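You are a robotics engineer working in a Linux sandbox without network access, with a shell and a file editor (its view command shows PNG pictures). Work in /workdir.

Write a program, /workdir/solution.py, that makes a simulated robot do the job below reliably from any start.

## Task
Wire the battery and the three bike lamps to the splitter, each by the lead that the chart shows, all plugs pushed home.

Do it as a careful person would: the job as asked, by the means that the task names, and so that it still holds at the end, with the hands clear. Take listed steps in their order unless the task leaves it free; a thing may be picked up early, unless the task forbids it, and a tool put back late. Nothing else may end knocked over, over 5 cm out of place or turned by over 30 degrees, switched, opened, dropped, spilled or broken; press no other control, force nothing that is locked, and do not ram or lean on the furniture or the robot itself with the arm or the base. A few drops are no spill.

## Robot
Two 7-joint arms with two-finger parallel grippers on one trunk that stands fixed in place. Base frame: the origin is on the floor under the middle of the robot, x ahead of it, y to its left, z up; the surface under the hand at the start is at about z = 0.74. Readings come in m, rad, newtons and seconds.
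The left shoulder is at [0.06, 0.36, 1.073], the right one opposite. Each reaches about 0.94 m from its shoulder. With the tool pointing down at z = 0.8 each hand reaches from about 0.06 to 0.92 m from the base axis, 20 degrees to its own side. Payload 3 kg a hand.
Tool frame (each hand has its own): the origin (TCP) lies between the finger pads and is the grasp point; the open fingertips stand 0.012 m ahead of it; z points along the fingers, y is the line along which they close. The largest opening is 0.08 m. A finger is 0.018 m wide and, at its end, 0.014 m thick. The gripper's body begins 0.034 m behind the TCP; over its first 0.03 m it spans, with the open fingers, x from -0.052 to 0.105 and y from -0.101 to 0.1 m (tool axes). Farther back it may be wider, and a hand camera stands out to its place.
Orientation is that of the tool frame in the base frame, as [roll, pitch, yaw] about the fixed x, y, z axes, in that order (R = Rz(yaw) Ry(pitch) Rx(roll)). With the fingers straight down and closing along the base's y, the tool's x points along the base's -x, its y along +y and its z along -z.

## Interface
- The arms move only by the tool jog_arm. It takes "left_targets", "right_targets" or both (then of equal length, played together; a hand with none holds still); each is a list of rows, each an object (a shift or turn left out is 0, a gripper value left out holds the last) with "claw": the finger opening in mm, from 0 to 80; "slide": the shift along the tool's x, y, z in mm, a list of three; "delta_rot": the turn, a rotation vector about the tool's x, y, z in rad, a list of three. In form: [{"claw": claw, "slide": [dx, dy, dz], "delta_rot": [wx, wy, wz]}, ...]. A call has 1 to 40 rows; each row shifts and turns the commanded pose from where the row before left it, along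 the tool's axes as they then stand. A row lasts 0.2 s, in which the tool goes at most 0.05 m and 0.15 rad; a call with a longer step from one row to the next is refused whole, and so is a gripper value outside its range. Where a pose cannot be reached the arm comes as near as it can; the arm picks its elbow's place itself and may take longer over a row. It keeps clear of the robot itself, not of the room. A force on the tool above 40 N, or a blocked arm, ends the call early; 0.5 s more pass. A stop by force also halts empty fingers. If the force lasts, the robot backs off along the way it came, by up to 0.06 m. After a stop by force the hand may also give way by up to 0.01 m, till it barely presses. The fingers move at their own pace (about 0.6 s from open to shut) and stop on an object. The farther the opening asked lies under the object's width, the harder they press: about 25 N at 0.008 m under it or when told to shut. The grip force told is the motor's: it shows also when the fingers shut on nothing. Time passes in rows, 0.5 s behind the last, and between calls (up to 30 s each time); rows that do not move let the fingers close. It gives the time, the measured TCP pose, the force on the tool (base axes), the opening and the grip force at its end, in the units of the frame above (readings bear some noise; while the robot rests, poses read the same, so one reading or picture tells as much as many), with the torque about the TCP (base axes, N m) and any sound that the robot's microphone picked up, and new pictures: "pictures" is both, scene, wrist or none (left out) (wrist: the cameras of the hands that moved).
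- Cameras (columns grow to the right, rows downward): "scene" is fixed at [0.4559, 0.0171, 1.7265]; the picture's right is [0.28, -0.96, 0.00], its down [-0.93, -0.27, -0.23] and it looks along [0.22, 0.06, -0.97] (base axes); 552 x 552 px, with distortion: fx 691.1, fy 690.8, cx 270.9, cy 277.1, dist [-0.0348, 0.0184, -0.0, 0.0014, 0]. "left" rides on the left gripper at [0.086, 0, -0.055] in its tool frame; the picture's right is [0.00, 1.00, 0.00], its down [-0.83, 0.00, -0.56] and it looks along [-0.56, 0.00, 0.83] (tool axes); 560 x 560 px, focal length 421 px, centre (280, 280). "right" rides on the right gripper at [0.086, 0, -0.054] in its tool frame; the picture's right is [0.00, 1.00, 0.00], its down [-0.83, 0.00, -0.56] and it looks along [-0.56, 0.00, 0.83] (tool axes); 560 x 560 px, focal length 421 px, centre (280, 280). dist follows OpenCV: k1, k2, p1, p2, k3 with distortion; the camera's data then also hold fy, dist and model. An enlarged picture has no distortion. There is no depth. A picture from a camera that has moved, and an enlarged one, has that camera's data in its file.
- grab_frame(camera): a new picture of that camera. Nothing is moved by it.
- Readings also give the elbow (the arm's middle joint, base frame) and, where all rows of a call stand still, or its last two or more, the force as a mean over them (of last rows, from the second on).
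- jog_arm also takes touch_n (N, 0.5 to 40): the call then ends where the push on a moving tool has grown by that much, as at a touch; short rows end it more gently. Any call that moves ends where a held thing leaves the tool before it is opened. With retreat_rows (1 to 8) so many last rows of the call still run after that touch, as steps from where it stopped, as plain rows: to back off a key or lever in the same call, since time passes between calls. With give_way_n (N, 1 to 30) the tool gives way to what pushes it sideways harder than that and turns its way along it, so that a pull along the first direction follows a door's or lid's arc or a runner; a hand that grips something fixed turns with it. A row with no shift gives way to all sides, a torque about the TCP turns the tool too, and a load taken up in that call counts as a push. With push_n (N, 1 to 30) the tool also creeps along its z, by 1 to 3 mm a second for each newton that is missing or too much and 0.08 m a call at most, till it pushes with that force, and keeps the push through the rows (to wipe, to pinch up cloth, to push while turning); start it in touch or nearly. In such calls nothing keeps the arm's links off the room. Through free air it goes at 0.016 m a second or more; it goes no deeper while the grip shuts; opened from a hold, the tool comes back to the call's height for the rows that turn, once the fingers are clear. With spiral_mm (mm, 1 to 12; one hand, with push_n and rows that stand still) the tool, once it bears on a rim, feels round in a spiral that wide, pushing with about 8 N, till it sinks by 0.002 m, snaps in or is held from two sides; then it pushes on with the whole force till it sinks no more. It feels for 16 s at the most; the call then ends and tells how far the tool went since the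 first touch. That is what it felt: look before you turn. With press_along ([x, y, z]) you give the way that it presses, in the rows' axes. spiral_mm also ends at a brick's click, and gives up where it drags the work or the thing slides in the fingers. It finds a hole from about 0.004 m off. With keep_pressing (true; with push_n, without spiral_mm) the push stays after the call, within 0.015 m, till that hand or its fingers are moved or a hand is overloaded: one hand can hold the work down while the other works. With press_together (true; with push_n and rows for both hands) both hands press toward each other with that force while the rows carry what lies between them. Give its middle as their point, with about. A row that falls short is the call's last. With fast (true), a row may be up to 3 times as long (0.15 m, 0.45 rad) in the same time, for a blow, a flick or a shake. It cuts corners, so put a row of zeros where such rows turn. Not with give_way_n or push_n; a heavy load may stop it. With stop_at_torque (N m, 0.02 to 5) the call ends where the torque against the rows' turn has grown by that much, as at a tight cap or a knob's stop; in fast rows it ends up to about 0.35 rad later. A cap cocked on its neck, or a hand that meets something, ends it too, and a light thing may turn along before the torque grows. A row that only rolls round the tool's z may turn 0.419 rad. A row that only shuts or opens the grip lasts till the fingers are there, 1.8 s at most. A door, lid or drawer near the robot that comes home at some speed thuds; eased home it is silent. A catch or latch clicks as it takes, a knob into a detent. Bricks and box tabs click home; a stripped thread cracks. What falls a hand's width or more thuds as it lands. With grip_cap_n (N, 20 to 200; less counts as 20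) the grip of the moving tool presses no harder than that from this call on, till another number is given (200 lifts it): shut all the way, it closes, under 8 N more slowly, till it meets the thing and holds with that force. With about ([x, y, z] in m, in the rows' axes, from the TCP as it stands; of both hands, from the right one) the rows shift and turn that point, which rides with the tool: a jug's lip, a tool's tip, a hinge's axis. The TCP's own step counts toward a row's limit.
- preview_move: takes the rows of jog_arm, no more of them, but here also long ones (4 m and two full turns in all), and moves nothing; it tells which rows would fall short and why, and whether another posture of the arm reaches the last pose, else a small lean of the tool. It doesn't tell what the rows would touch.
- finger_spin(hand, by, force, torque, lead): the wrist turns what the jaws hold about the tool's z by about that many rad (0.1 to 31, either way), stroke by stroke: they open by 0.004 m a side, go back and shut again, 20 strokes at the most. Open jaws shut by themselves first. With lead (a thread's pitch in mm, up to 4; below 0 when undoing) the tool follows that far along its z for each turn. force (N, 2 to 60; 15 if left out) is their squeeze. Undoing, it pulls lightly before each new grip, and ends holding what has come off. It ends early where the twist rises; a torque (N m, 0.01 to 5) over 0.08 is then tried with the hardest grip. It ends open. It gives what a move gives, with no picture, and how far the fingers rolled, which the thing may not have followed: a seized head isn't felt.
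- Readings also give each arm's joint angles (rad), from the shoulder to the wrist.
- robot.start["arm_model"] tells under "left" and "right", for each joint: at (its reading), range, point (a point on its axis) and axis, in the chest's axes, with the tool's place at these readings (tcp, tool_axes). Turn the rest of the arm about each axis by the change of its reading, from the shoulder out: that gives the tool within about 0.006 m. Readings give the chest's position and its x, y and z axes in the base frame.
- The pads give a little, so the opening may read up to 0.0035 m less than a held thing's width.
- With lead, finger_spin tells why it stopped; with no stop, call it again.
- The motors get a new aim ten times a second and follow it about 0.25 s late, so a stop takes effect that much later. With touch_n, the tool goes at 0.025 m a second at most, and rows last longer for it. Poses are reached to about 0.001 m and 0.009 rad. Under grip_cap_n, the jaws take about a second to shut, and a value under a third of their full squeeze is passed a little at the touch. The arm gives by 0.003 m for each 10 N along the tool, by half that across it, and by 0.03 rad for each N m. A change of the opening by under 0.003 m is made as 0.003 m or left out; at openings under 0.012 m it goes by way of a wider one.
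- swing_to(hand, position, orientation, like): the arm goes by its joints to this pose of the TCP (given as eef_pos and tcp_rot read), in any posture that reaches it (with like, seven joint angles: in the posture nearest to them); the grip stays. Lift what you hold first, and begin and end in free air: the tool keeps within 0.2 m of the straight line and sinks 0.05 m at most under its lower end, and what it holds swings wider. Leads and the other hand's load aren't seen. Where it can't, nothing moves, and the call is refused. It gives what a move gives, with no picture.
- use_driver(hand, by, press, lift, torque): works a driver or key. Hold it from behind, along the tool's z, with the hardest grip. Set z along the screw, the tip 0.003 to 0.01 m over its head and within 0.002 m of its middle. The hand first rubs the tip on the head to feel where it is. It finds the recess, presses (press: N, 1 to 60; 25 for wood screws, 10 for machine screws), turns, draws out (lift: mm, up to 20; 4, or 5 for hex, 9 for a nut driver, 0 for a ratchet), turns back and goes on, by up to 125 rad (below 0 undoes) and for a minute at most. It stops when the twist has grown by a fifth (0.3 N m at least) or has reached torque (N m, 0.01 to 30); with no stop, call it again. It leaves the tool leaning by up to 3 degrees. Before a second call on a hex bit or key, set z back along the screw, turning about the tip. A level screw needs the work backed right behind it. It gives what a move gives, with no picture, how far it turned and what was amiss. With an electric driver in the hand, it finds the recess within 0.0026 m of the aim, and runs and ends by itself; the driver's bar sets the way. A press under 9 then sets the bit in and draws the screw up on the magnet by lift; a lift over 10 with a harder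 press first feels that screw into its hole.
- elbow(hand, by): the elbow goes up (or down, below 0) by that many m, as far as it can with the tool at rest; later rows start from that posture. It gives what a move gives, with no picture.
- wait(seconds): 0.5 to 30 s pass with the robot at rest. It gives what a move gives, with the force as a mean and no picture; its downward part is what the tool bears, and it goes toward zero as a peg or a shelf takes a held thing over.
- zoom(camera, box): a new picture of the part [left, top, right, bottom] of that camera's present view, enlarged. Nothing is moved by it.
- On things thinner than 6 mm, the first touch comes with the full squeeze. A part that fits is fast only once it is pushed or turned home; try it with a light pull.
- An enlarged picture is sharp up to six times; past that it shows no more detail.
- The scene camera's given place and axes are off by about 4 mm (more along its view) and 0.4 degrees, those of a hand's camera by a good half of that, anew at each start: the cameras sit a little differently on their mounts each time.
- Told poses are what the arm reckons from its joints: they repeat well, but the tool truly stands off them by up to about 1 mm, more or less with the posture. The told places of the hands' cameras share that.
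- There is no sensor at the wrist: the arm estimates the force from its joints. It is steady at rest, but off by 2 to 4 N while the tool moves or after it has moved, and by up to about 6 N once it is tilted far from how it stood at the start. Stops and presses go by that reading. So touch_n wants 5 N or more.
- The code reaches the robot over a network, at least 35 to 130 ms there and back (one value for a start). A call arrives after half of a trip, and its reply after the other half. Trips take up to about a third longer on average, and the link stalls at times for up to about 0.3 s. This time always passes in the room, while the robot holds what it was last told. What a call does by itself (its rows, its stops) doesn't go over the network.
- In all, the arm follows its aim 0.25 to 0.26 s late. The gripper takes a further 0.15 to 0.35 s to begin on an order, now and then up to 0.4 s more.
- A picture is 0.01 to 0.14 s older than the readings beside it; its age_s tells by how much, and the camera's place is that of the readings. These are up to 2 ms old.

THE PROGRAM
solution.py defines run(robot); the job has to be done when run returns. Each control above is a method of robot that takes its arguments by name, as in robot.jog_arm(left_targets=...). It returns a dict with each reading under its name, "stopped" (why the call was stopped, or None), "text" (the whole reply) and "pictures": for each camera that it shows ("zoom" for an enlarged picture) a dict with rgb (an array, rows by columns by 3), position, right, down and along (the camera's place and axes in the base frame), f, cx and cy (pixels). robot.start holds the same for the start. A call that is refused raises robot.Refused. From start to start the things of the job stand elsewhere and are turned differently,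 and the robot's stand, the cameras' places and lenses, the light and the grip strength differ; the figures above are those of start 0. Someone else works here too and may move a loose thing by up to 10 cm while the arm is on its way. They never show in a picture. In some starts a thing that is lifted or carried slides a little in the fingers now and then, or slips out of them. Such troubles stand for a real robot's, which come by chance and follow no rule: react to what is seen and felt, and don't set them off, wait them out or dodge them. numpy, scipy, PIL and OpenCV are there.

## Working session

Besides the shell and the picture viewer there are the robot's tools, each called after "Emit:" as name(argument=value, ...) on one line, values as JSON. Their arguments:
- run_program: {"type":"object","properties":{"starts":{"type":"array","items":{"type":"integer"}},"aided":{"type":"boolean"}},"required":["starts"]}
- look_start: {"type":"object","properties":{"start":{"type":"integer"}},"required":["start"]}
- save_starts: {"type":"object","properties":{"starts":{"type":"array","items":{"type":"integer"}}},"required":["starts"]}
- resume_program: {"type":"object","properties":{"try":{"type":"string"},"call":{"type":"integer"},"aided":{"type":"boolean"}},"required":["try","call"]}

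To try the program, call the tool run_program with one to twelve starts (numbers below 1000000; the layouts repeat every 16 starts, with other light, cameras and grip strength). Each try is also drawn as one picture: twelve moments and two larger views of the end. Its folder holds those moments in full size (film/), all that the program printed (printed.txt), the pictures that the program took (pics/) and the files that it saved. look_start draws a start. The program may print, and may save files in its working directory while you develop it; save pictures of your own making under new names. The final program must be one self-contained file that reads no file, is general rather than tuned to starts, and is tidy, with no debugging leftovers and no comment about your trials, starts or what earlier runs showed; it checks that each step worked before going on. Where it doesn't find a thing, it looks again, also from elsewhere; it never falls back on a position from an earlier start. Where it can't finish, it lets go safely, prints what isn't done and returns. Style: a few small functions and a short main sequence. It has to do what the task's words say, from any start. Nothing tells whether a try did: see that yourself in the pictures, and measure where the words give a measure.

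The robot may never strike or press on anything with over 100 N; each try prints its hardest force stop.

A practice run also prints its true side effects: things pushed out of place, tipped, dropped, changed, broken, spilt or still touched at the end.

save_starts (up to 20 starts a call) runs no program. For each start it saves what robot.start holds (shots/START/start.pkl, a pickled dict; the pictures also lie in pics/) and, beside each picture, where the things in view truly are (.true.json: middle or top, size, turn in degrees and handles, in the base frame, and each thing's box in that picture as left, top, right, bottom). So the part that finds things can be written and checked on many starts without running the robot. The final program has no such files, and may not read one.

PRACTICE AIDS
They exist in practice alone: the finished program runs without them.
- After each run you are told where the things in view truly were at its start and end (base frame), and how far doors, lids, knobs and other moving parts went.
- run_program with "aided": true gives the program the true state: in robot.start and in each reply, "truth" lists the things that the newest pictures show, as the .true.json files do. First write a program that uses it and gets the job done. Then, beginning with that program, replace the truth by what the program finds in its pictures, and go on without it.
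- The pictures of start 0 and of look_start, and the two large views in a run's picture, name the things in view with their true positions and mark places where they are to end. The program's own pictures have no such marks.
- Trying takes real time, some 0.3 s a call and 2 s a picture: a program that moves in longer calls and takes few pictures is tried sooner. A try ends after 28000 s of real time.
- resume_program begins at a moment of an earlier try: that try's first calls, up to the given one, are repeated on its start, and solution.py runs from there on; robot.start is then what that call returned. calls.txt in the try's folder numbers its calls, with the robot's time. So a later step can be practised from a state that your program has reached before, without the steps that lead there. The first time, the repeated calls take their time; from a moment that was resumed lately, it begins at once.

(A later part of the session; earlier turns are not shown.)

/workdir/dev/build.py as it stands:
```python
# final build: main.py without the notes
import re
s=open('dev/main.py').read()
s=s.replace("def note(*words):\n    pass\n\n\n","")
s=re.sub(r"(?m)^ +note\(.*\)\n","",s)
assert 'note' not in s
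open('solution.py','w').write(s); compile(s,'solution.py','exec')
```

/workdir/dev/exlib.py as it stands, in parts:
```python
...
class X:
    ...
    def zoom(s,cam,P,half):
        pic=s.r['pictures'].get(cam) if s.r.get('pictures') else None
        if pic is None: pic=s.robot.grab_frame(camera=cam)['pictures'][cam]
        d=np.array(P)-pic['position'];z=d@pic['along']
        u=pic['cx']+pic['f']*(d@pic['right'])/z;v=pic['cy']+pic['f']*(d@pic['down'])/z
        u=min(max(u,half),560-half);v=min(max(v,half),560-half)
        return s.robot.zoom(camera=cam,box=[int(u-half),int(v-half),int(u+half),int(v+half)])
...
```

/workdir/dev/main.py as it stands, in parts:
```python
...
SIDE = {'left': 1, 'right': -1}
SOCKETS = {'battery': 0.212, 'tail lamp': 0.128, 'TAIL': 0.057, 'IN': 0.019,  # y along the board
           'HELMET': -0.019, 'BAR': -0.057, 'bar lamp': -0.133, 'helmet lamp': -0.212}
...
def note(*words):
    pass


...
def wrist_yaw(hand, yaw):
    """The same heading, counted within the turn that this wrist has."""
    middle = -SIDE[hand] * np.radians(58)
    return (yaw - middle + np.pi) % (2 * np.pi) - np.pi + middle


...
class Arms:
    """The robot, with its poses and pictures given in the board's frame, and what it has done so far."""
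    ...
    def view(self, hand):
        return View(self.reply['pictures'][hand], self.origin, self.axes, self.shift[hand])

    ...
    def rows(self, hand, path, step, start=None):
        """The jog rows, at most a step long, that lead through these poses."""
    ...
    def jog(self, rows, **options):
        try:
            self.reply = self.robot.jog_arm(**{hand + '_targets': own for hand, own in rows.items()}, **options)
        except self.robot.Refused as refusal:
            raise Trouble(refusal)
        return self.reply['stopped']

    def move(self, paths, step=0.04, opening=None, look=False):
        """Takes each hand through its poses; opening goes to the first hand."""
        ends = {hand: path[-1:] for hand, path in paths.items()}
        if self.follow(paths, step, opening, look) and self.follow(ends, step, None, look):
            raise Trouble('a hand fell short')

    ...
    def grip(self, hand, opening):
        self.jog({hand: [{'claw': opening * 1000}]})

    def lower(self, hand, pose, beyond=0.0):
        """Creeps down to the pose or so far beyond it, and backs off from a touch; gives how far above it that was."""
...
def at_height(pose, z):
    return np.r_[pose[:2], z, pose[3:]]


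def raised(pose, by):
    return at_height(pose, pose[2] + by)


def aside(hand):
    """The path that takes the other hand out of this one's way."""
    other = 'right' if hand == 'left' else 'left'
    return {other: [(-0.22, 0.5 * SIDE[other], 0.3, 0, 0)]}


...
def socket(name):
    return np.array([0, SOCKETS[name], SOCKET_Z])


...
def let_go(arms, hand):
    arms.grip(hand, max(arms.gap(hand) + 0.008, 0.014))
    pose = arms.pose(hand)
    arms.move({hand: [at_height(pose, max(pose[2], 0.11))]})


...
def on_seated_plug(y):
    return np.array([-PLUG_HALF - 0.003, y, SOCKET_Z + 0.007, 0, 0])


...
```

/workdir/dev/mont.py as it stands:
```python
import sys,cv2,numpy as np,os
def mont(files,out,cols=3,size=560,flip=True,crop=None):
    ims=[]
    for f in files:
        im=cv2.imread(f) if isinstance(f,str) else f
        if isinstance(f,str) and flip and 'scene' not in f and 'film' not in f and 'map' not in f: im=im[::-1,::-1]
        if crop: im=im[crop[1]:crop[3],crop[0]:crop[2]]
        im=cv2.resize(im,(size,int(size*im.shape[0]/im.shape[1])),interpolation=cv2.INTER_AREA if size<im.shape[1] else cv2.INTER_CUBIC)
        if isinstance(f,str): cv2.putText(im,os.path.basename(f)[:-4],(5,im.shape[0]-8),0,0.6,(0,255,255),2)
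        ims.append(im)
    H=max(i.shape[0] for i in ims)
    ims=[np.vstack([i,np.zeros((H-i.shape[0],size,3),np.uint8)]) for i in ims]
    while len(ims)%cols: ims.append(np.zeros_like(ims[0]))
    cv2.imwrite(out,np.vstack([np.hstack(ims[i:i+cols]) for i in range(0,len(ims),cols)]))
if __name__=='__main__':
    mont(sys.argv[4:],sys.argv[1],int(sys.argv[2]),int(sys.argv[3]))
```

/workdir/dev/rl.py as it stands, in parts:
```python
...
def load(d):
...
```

View /tmp/m.png

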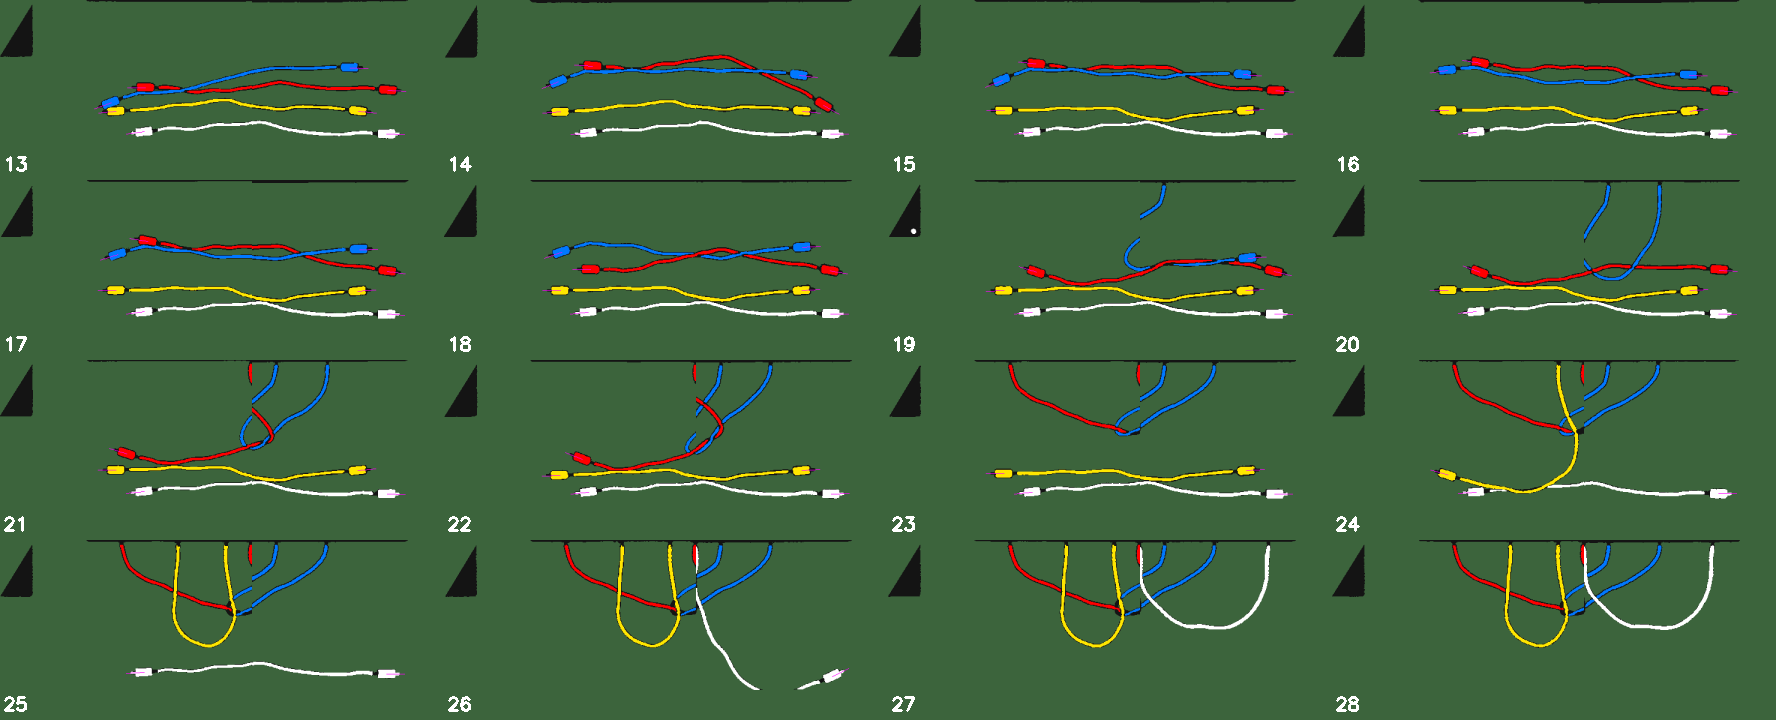

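```bash
cd /workdir; python - <<'EOF'
import pickle,glob,numpy as np
for d in sorted(glob.glob('runs/033*')):
    D=pickle.load(open(d+'/log.pkl','rb')); print(d[-7:],np.round(D['origin']*1000,1),np.round(np.degrees(np.arctan2(D['axes'][1,0],D['axes'][0,0])),2),{h:np.round(v*1000,1).tolist() for h,v in D['shift'].items()}, round(max(r[h+'_grasp_force'] for n,k,r in D['log'] for h in('left','right'))), round(max(np.linalg.norm(r[h+'_force']) for n,k,r in D['log'] for h in('left','right'))))
EOF
grep ring runs/033_start75/notes.txt | cut -c1-100
cat > solution.py <<'EOF'
def run(robot):
    for t in robot.start.get('truth') or []:
        if 'plug' in t['name']: print(t['name'], t['centre'], t.get('yaw'), t.get('tilt'))
EOF
```

```text
start72 [612.7 -70.4 740.5] 0.03 {'left': [0.2, -0.8, 1.4], 'right': [1.1, 1.5, 0.2]} 32 13
start73 [611.7 -21.  740.6] -0.0 {'left': [-1.0, 0.6, 2.0], 'right': [0.2, 0.3, 0.1]} 28 6
start74 [611.6 -70.9 740. ] 0.24 {'left': [2.3, -0.6, 2.5], 'right': [2.6, 1.0, 0.3]} 40 4
start75 [662.3  80.5 740.9] 0.08 {'left': [-0.1, 0.2, -1.8], 'right': [0.2, 0.2, -2.3]} 28 8
start76 [662.4 -70.5 741.1] -0.17 {'left': [-1.4, 0.1, 2.2], 'right': [2.8, 2.2, 4.7]} 31 7
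start77 [662.2 -21.3 740.1] 0.38 {'left': [1.8, 3.4, -0.7], 'right': [0.4, -2.7, -0.2]} 33 4
start78 [612.2 -20.7 740. ] 0.12 {'left': [-1.7, -1.1, -0.4], 'right': [0.2, -0.8, 2.4]} 31 5
start79 [662.9 -70.7 740. ] 0.08 {'left': [0.8, 1.3, -1.6], 'right': [1.6, -0.0, 1.3]} 29 4
start82 [612.1 -20.8 739.7] -0.16 {'left': [0.1, -1.1, -3.6], 'right': [-2.4, 0.4, -1.2]} 34 6
start83 [611.7  29.7 740.3] 0.44 {'left': [-1.4, 0.3, -1.5], 'right': [-1.0, 0.0, -1.2]} 30 9
[244s #91] ring BAR [-0.8 -0.6] 0.6138 held [-2.8 -0.   7. ] 2.2995
[274s #105] ring bar lamp [ 0.3 -0.5] 0.4225 held [-2.7  0.   6.4] 2.1070
[304s #119] ring IN [-0.6 -0.8] 0.6422 held [-2.7 -0.   9.4] -2.7238
[335s #133] ring battery [-0.3 -0.5] 0.5355 held [-2.6  0.   5.4] 2.3160
[364s #147] ring HELMET [-0.4 -1.3] 0.6476 held [-1.7 -0.   8.1] 0.8123
[392s #161] ring helmet lamp [ 0.4 -0.2] 0.4608 held [-1.9  0.   6.8] 0.6938
[421s #175] ring TAIL [ 0.4 -0.7] 0.5270 held [-2.   0.   5.9] 0.5842
[449s #189] ring tail lamp [-0.5 -0.6] 0.5352 held [-3.1  0.   5.9] 2.5466
```

Emit:
resume_program(try="033_start75", call=263, aided=true)

```text
start 75: the program ran to its end; ended at 578 s after 0 calls; force stops 0; side effects: none; picture: runs/034_start75/film.png
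truly, at the start (base frame, m): blue lead middle [0.637, 0.022, 0.743]; blue plug middle [0.639, 0.223, 0.746], turned -1.0 degrees; blue plug middle [0.634, -0.18, 0.746], turned 179.0 degrees; red lead middle [0.597, 0.114, 0.743]; red plug middle [0.592, 0.315, 0.746], turned 1.0 degrees; red plug middle [0.603, -0.088, 0.746], turned -179.0 degrees; white lead middle [0.553, 0.015, 0.743]; white plug middle [0.564, 0.217, 0.746], turned -3.0 degrees; white plug middle [0.543, -0.186, 0.746], turned 177.0 degrees; yellow lead middle [0.53, 0.162, 0.743]; yellow plug middle [0.523, 0.364, 0.746], turned 2.0 degrees; yellow plug middle [0.536, -0.04, 0.746], turned -178.0 degrees; pedal platform middle [0.677, 0.51, 0.81], turned -90.0 degrees; wiring chart middle [0.856, 0.162, 0.873], turned -84.0 degrees; orange t-shirt middle [0.577, -0.528, 0.742], its own corners (two of the hem, then the upper outer ends) [[0.809, -0.694, 0.742], [0.809, -0.361, 0.742], [0.462, -0.275, 0.743], [0.462, -0.78, 0.743]], the middle of its top edge [0.374, -0.528, 0.742], 100% lying open
truly, at the end (base frame, m): blue lead middle [0.544, -0.008, 0.762]; blue plug middle [0.649, 0.023, 0.782], turned -90.0 degrees; blue plug middle [0.649, -0.053, 0.782], turned -90.0 degrees; red lead middle [0.553, 0.196, 0.76]; red plug middle [0.648, 0.292, 0.782], turned -91.0 degrees; red plug middle [0.649, 0.099, 0.782], turned -90.0 degrees; white lead middle [0.552, -0.036, 0.767]; white plug middle [0.649, 0.061, 0.782], turned -90.0 degrees; white plug middle [0.649, -0.132, 0.782], turned -90.0 degrees; yellow lead middle [0.545, 0.164, 0.762]; yellow plug middle [0.649, 0.208, 0.782], turned -90.0 degrees; yellow plug middle [0.649, 0.137, 0.782], turned -90.0 degrees; pedal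 platform middle [0.677, 0.51, 0.81], turned -90.0 degrees; wiring chart middle [0.856, 0.162, 0.873], turned -84.0 degrees
blue plug [0.649, 0.023, 0.782] -90.0 90
blue plug [0.649, -0.053, 0.782] -90.0 91
red plug [0.648, 0.292, 0.782] -91.0 92
red plug [0.649, 0.099, 0.782] -90.0 90
white plug [0.649, 0.061, 0.782] -90.0 90
white plug [0.649, -0.132, 0.782] -90.0 90
yellow plug [0.649, 0.208, 0.782] -90.0 90
yellow plug [0.649, 0.137, 0.782] -90.0 90
```

```bash
cd /workdir; cat > dev/gap.py <<'EOF'

def _side(arms, hand, name, label):
    y = SOCKETS[name]
    yaw = wrist_yaw(hand, -np.pi / 2 * SIDE[hand])
    p = np.array([-0.003, y - 0.03 * SIDE[hand], 0.11, yaw, 0])
    arms.move({hand: [at_height(arms.pose(hand), 0.13), at_height(p, 0.13), p], **aside(hand)}, opening=0.07, look=True)
    v = arms.view(hand); loc = (socket(name) - (0.005, 0, 0) - v.eye) @ v.axes.T; c = v.centre + v.f * loc[:2] / loc[2]
    z = arms.robot.zoom(camera=hand, box=[int(c[0] - 46), int(c[1] - 46), int(c[0] + 46), int(c[1] + 46)])
    cv2.imwrite(f'gap_{label}.png', z['pictures']['zoom']['rgb'][..., ::-1])
    note(label, [(t['centre'], t['yaw'], t['tilt']) for t in arms.reply.get('truth') or [] if 'plug' in t['name'] and abs(t['centre'][1] - y - arms.origin[1]) < 0.01])
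def _press(arms, hand, name, dz, tilt, force):
    pose = on_seated_plug(SOCKETS[name] - 0.0003) + (0, 0, dz, 0, tilt)
    arms.move({hand: [at_height(pose, 0.12), raised(pose, 0.03)]}, opening=0.02); arms.lower(hand, pose); arms.grip(hand, 0)
    arms.jog({hand: [{}] * 3}); start = arms.pose(hand); f0 = np.array(arms.reply[hand + '_force'])
    arms.jog({hand: arms.rows(hand, [start + (0.012, 0, 0, 0, 0)], 0.0007)}, touch_n=force)
    note('press', dz, tilt, force, f0, (arms.pose(hand) - start) * 1000, str(arms.reply['stopped'])[28:120], arms.reply.get('heard'))
    let_go(arms, hand)
def _run(robot):
    arms = Arms(robot); arms.origin = np.array([0.6623, 0.0805, 0.7409]); arms.shift = {'left': np.array([-0.1, 0.2, -1.8]) / 1000, 'right': np.zeros(3)}
    _side(arms, 'left', 'tail lamp', 'a_tail'); _side(arms, 'left', 'IN', 'b_in'); _side(arms, 'left', 'battery', 'c_batt')
    _press(arms, 'left', 'battery', 0, 0, 24); _side(arms, 'left', 'battery', 'd_24')
    _press(arms, 'left', 'battery', -0.004, 0, 16); _side(arms, 'left', 'battery', 'e_low')
    _press(arms, 'left', 'battery', 0, 0.04, 16); _side(arms, 'left', 'battery', 'f_tilt')
EOF
cat dev/main.py dev/dbg.py dev/gap.py > solution.py
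```

```text
(no output)
```

Emit:
resume_program(try="033_start75", call=263, aided=true)

```text
start 75: the program ran to its end; ended at 643 s after 33 calls; force stops 0; side effects: none; picture: runs/035_start75/film.png
truly, at the start (base frame, m): blue lead middle [0.637, 0.022, 0.743]; blue plug middle [0.639, 0.223, 0.746], turned -1.0 degrees; blue plug middle [0.634, -0.18, 0.746], turned 179.0 degrees; red lead middle [0.597, 0.114, 0.743]; red plug middle [0.592, 0.315, 0.746], turned 1.0 degrees; red plug middle [0.603, -0.088, 0.746], turned -179.0 degrees; white lead middle [0.553, 0.015, 0.743]; white plug middle [0.564, 0.217, 0.746], turned -3.0 degrees; white plug middle [0.543, -0.186, 0.746], turned 177.0 degrees; yellow lead middle [0.53, 0.162, 0.743]; yellow plug middle [0.523, 0.364, 0.746], turned 2.0 degrees; yellow plug middle [0.536, -0.04, 0.746], turned -178.0 degrees; pedal platform middle [0.677, 0.51, 0.81], turned -90.0 degrees; wiring chart middle [0.856, 0.162, 0.873], turned -84.0 degrees; orange t-shirt middle [0.577, -0.528, 0.742], its own corners (two of the hem, then the upper outer ends) [[0.809, -0.694, 0.742], [0.809, -0.361, 0.742], [0.462, -0.275, 0.743], [0.462, -0.78, 0.743]], the middle of its top edge [0.374, -0.528, 0.742], 100% lying open
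truly, at the end (base frame, m): blue lead middle [0.544, -0.008, 0.762]; blue plug middle [0.649, 0.023, 0.782], turned -90.0 degrees; blue plug middle [0.649, -0.053, 0.782], turned -90.0 degrees; red lead middle [0.553, 0.196, 0.76]; red plug middle [0.649, 0.292, 0.782], turned -91.0 degrees; red plug middle [0.649, 0.099, 0.782], turned -90.0 degrees; white lead middle [0.552, -0.036, 0.767]; white plug middle [0.649, 0.061, 0.782], turned -90.0 degrees; white plug middle [0.649, -0.132, 0.782], turned -90.0 degrees; yellow lead middle [0.545, 0.164, 0.762]; yellow plug middle [0.649, 0.208, 0.782], turned -90.0 degrees; yellow plug middle [0.649, 0.137, 0.782], turned -90.0 degrees; wiring chart middle [0.856, 0.162, 0.873], turned -84.0 degrees; pedal platform middle [0.677, 0.51, 0.81], turned -90.0 degrees; orange t-shirt middle [0.577, -0.528, 0.742], its own corners (two of the hem, then the upper outer ends) [[0.809, -0.694, 0.742], [0.809, -0.361, 0.742], [0.462, -0.275, 0.743], [0.462, -0.78, 0.743]], the middle of its top edge [0.374, -0.528, 0.742], 100% lying open
```

```bash
cd /workdir; python dev/build.py; cat runs/035_start75/notes.txt | cut -c1-220; python dev/mont.py /tmp/m.png 3 500 runs/035_start75/gap_*.png
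```

```text
[583s #2] a_tail [([0.649, 0.208, 0.782], -90.0, 90)]
[586s #4] b_in [([0.649, 0.099, 0.782], -90.0, 90)]
[588s #6] c_batt [([0.648, 0.292, 0.782], -91.0, 92)]
[601s #11] press 0 0 24 [-0.7  2.5 -1. ] [ 0.2  0.2  0.  -0.  -6. ] ): the force on the tool changed by as much as was asked; the commanded pose now lies on the None
[606s #15] d_24 [([0.649, 0.292, 0.782], -91.0, 91)]
[619s #20] press -0.0040 0 16 [-0.8 -1.1 -0.6] [ 0.  -0.1 -0.1  1.   5. ] : the force on the tool changed by as much as was asked; the commanded pose now lies on the  None
[625s #24] e_low [([0.649, 0.292, 0.782], -91.0, 91)]
[637s #29] press 0 0.0400 16 [0.4 0.6 0.4] [ 0.1 -0.1  0.1 -0.1 -6. ] : the force on the tool changed by as much as was asked; the commanded pose now lies on the  None
[643s #33] f_tilt [([0.649, 0.292, 0.782], -91.0, 91)]
```

View /tmp/m.png

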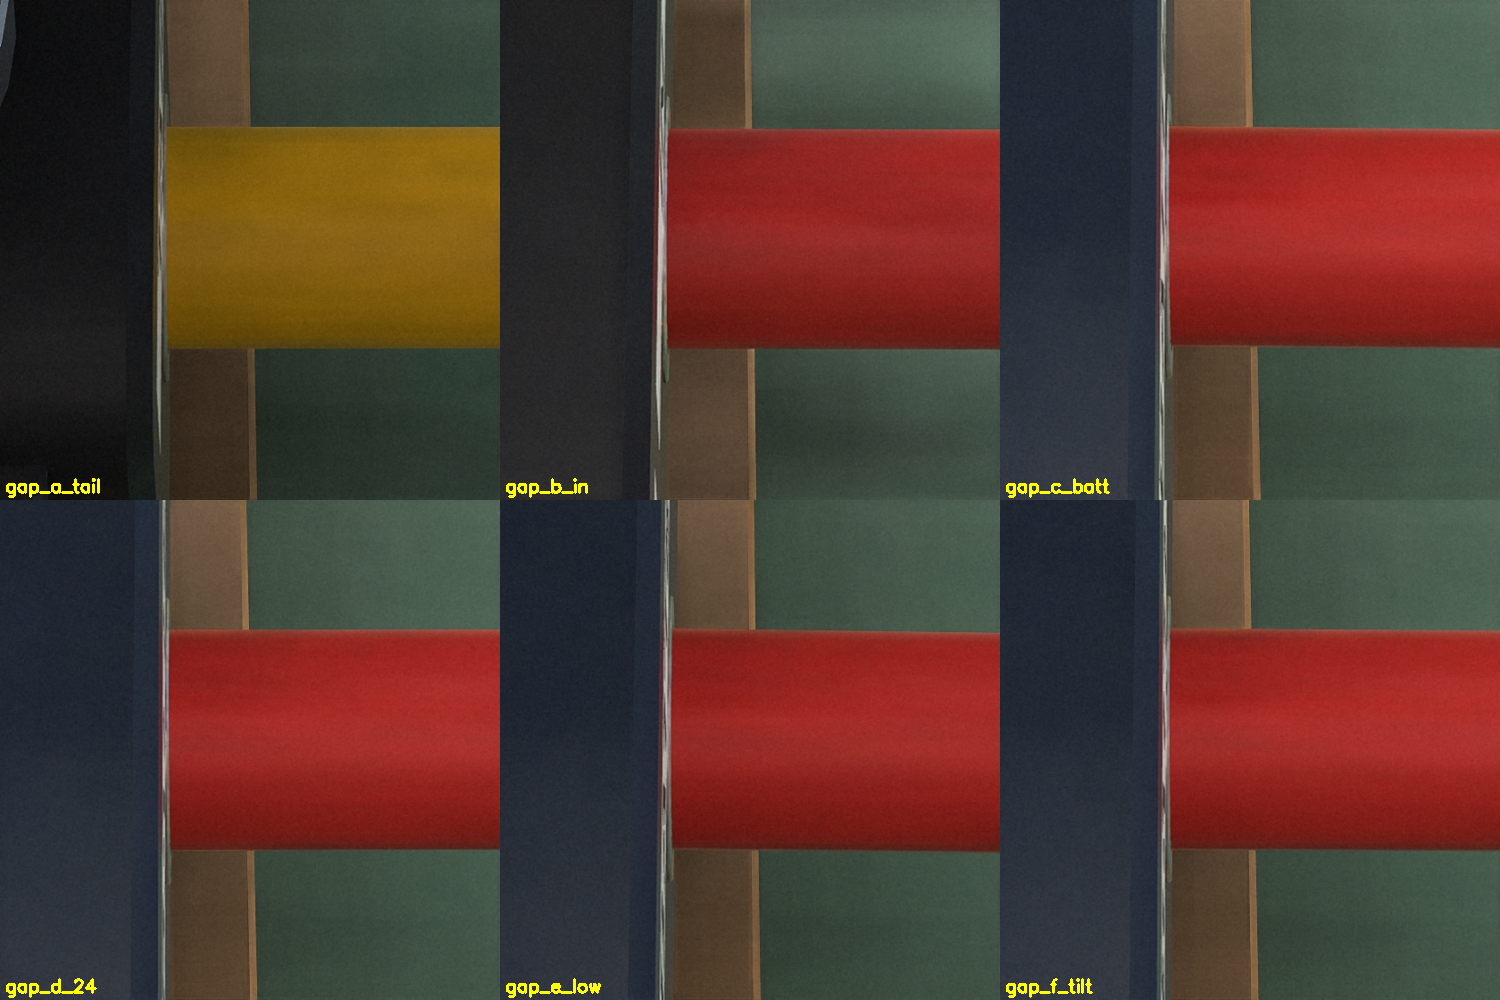

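```bash
cd /workdir; python dev/build.py; cp solution.py dev/final_v3.py; wc -l solution.py; awk 'length>120{print FILENAME":"NR": "length}' solution.py; python -m pyflakes solution.py 2>/dev/null; grep -nE 'open\(|pickle|truth|start [0-9]' solution.py; sed -n '/^def on_seated_plug/,/^def shed/p' solution.py; sed -n '/^def rescues/,$p' solution.py
```

```text
853 solution.py
def on_seated_plug(y):
    return np.array([-PLUG_HALF - 0.003, y, SOCKET_Z + 0.007, 0, 0])


def press_tight(arms, hand):
    """Presses a plug that has snapped in from fresh, level grips, which free it of any cant, until it gives no more."""
    for _ in range(3):
        arms.grip(hand, 0.018)
        arms.move({hand: [on_seated_plug(arms.pose(hand)[1])]})
        arms.grip(hand, 0)
        start = arms.pose(hand)
        if not holds(arms, hand, PLUG_RADIUS):
            raise Trouble('the plug did not stay in its socket')
        arms.jog({hand: arms.rows(hand, [start + (0.012, 0, 0, 0, 0)], 0.0007)}, touch_n=16)
        if arms.pose(hand)[0] < start[0] + 0.0008:
            break


def press_again(arms, name):
    """Makes sure of a seated plug, which the work on later leads may have tugged at; leaves one that lies covered."""
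    hand, y = arms.seats[name]
    pose = on_seated_plug(y)
    with suppress(Trouble):
        arms.move({hand: [raised(pose, 0.06), raised(pose, 0.03)], **aside(hand)}, opening=0.02)
        if arms.lower(hand, pose) < 0.002:
            press_tight(arms, hand)
    let_go(arms, hand)


def aim(arms, hand, name, grasp):
    """The pose that holds the plug level with its pin just before the socket, by the hand's picture of both."""
    if not holds(arms, hand, PLUG_RADIUS):
        raise Trouble('the plug slid out of the grip')
    grasp, tilt = held_plug(arms, hand, grasp)
    offset, score = fit_rings(arms.view(hand), np.zeros(4), [SOCKETS[name]], (0, 0.3, 0.3, 0))
    middle = socket(name) + (-PLUG_HALF - PIN - 0.003, offset[1] if score > 0.2 else 0, 0.0007)
    return np.r_[middle - tool_axes(0, tilt) @ grasp, 0, tilt]


def push_home(arms, hand, name, grasp, before):
    """Pushes the held plug in until it snaps. One that sticks is drawn back to the pose before and aimed anew."""
    for force in (24, 26, 28):
        ready = aim(arms, hand, name, grasp)
        arms.move({hand: [ready]}, step=0.01)
        arms.jog({hand: [{}] * 3}, push_n=force, spiral_mm=6, press_along=tool_axes(*ready[3:])[0].tolist())
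        if 'snap' in arms.reply['text']:
            return
        arms.move({hand: [ready - (0.005, 0, 0, 0, 0), before]}, step=0.004, look=True)
    raise Trouble(f'the plug did not go into {name}')


def plug_in(arms, move):
    """Brings a plug before the socket at the goal and pushes it home."""
    hand, name = move.hand, min(SOCKETS, key=lambda name: abs(SOCKETS[name] - move.goal[1]))
    grasp, before = pick_plug(arms, move), np.r_[move.goal + (-0.045, 0, 0.008), 0, 0]
    start = arms.pose(hand)
    turned = np.array([max(start[0] - 0.01, -0.14), 0.75 * start[1] + 0.25 * before[1], 0.12, 0.3 * start[3], 0])
    way = [at_height(start, 0.055), turned, before + (-0.012, 0, 0.05, 0, 0)] if move.plug.at[2] < SOCKET_Z else []
    arms.move({hand: within_reach(arms, [*way, before], move.plug.colour, LEAD_LENGTH)}, step=0.025, look=True)
    push_home(arms, hand, name, grasp, before)
    arms.seats[name] = hand, arms.pose(hand)[1]
    press_tight(arms, hand)
    arms.plugged.add(name)
    let_go(arms, hand)


def shed(arms, hand):
def rescues(arms, table):
    """Moves, given priority, that fetch plugs back from the table's front edge."""
    for colour, plugs in table.plugs.items():
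        for plug in plugs:
            if plug.at[0] < table.front + 0.016:
                place = open_place(arms, table, colour, np.sign(plug.at[1]), plug.at)
                yield from (move._replace(cost=move.cost - 0.15) for move in moves(arms, table, plug, place))


def wiring_move(arms, table, colour):
    """The next move for a lead: its far end goes into the splitter, then its near end into the battery or lamp."""
    free = [name for name in CHART[colour] if name not in arms.plugged]
    if not free or not table.plugs[colour]:
        return None
    if free[0] in table.seated:  # in its socket, but it has not snapped home
        plug = Plug(colour, socket(free[0]) - (PLUG_HALF + 0.004, 0, 0), 0.0)
        pose = np.r_[plug.at + (-0.002, 0, FINGERTIP - PLUG_RADIUS), 0, 0]
        return Move(0, plug_in, min(SIDE, key=lambda hand: arms.stretch(hand, plug.at)), pose, plug, socket(free[0]))
    side = np.sign(SOCKETS[CHART[colour][1]]) * (-1 if len(free) == 2 else 1)
    plug = max(table.plugs[colour], key=lambda plug: side * plug.at[1])
    direct = [move._replace(cost=move.cost - EASY) for move in plug_grips(arms, table, plug_in, plug, socket(free[0]))]
    place = open_place(arms, table, colour, side, socket(free[0]))
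    return cheapest(arms, [*direct, *moves(arms, table, plug, place), *rescues(arms, table)])


def wire_lead(arms, table, colour):
    for _ in range(14):
        move = wiring_move(arms, table, colour)
        if move is None:
            break
        table = attempt(arms, move)
    return table


def wire(arms, order, table):
    """Plugs the leads in, in this order, and makes sure of all plugs; what is then not home is taken up again."""
    for _ in range(3):
        for colour in order:
            table = wire_lead(arms, table, colour)
        for name in sorted(arms.plugged, key=arms.seats.get):
            press_again(arms, name)
        table = survey(arms)
        if not any(table.plugs.values()):
            break


def run(robot):
    arms = Arms(robot)
    try:
        find_board(arms)
        wire(arms, *lay_out(arms))
    except Trouble as trouble:
        print('Stopped:', trouble)
        recover(arms)
    missing = [name for name in SOCKETS if name not in arms.plugged]
    print('Not plugged in: ' + ', '.join(missing) if missing else 'All eight plugs are home.')
```

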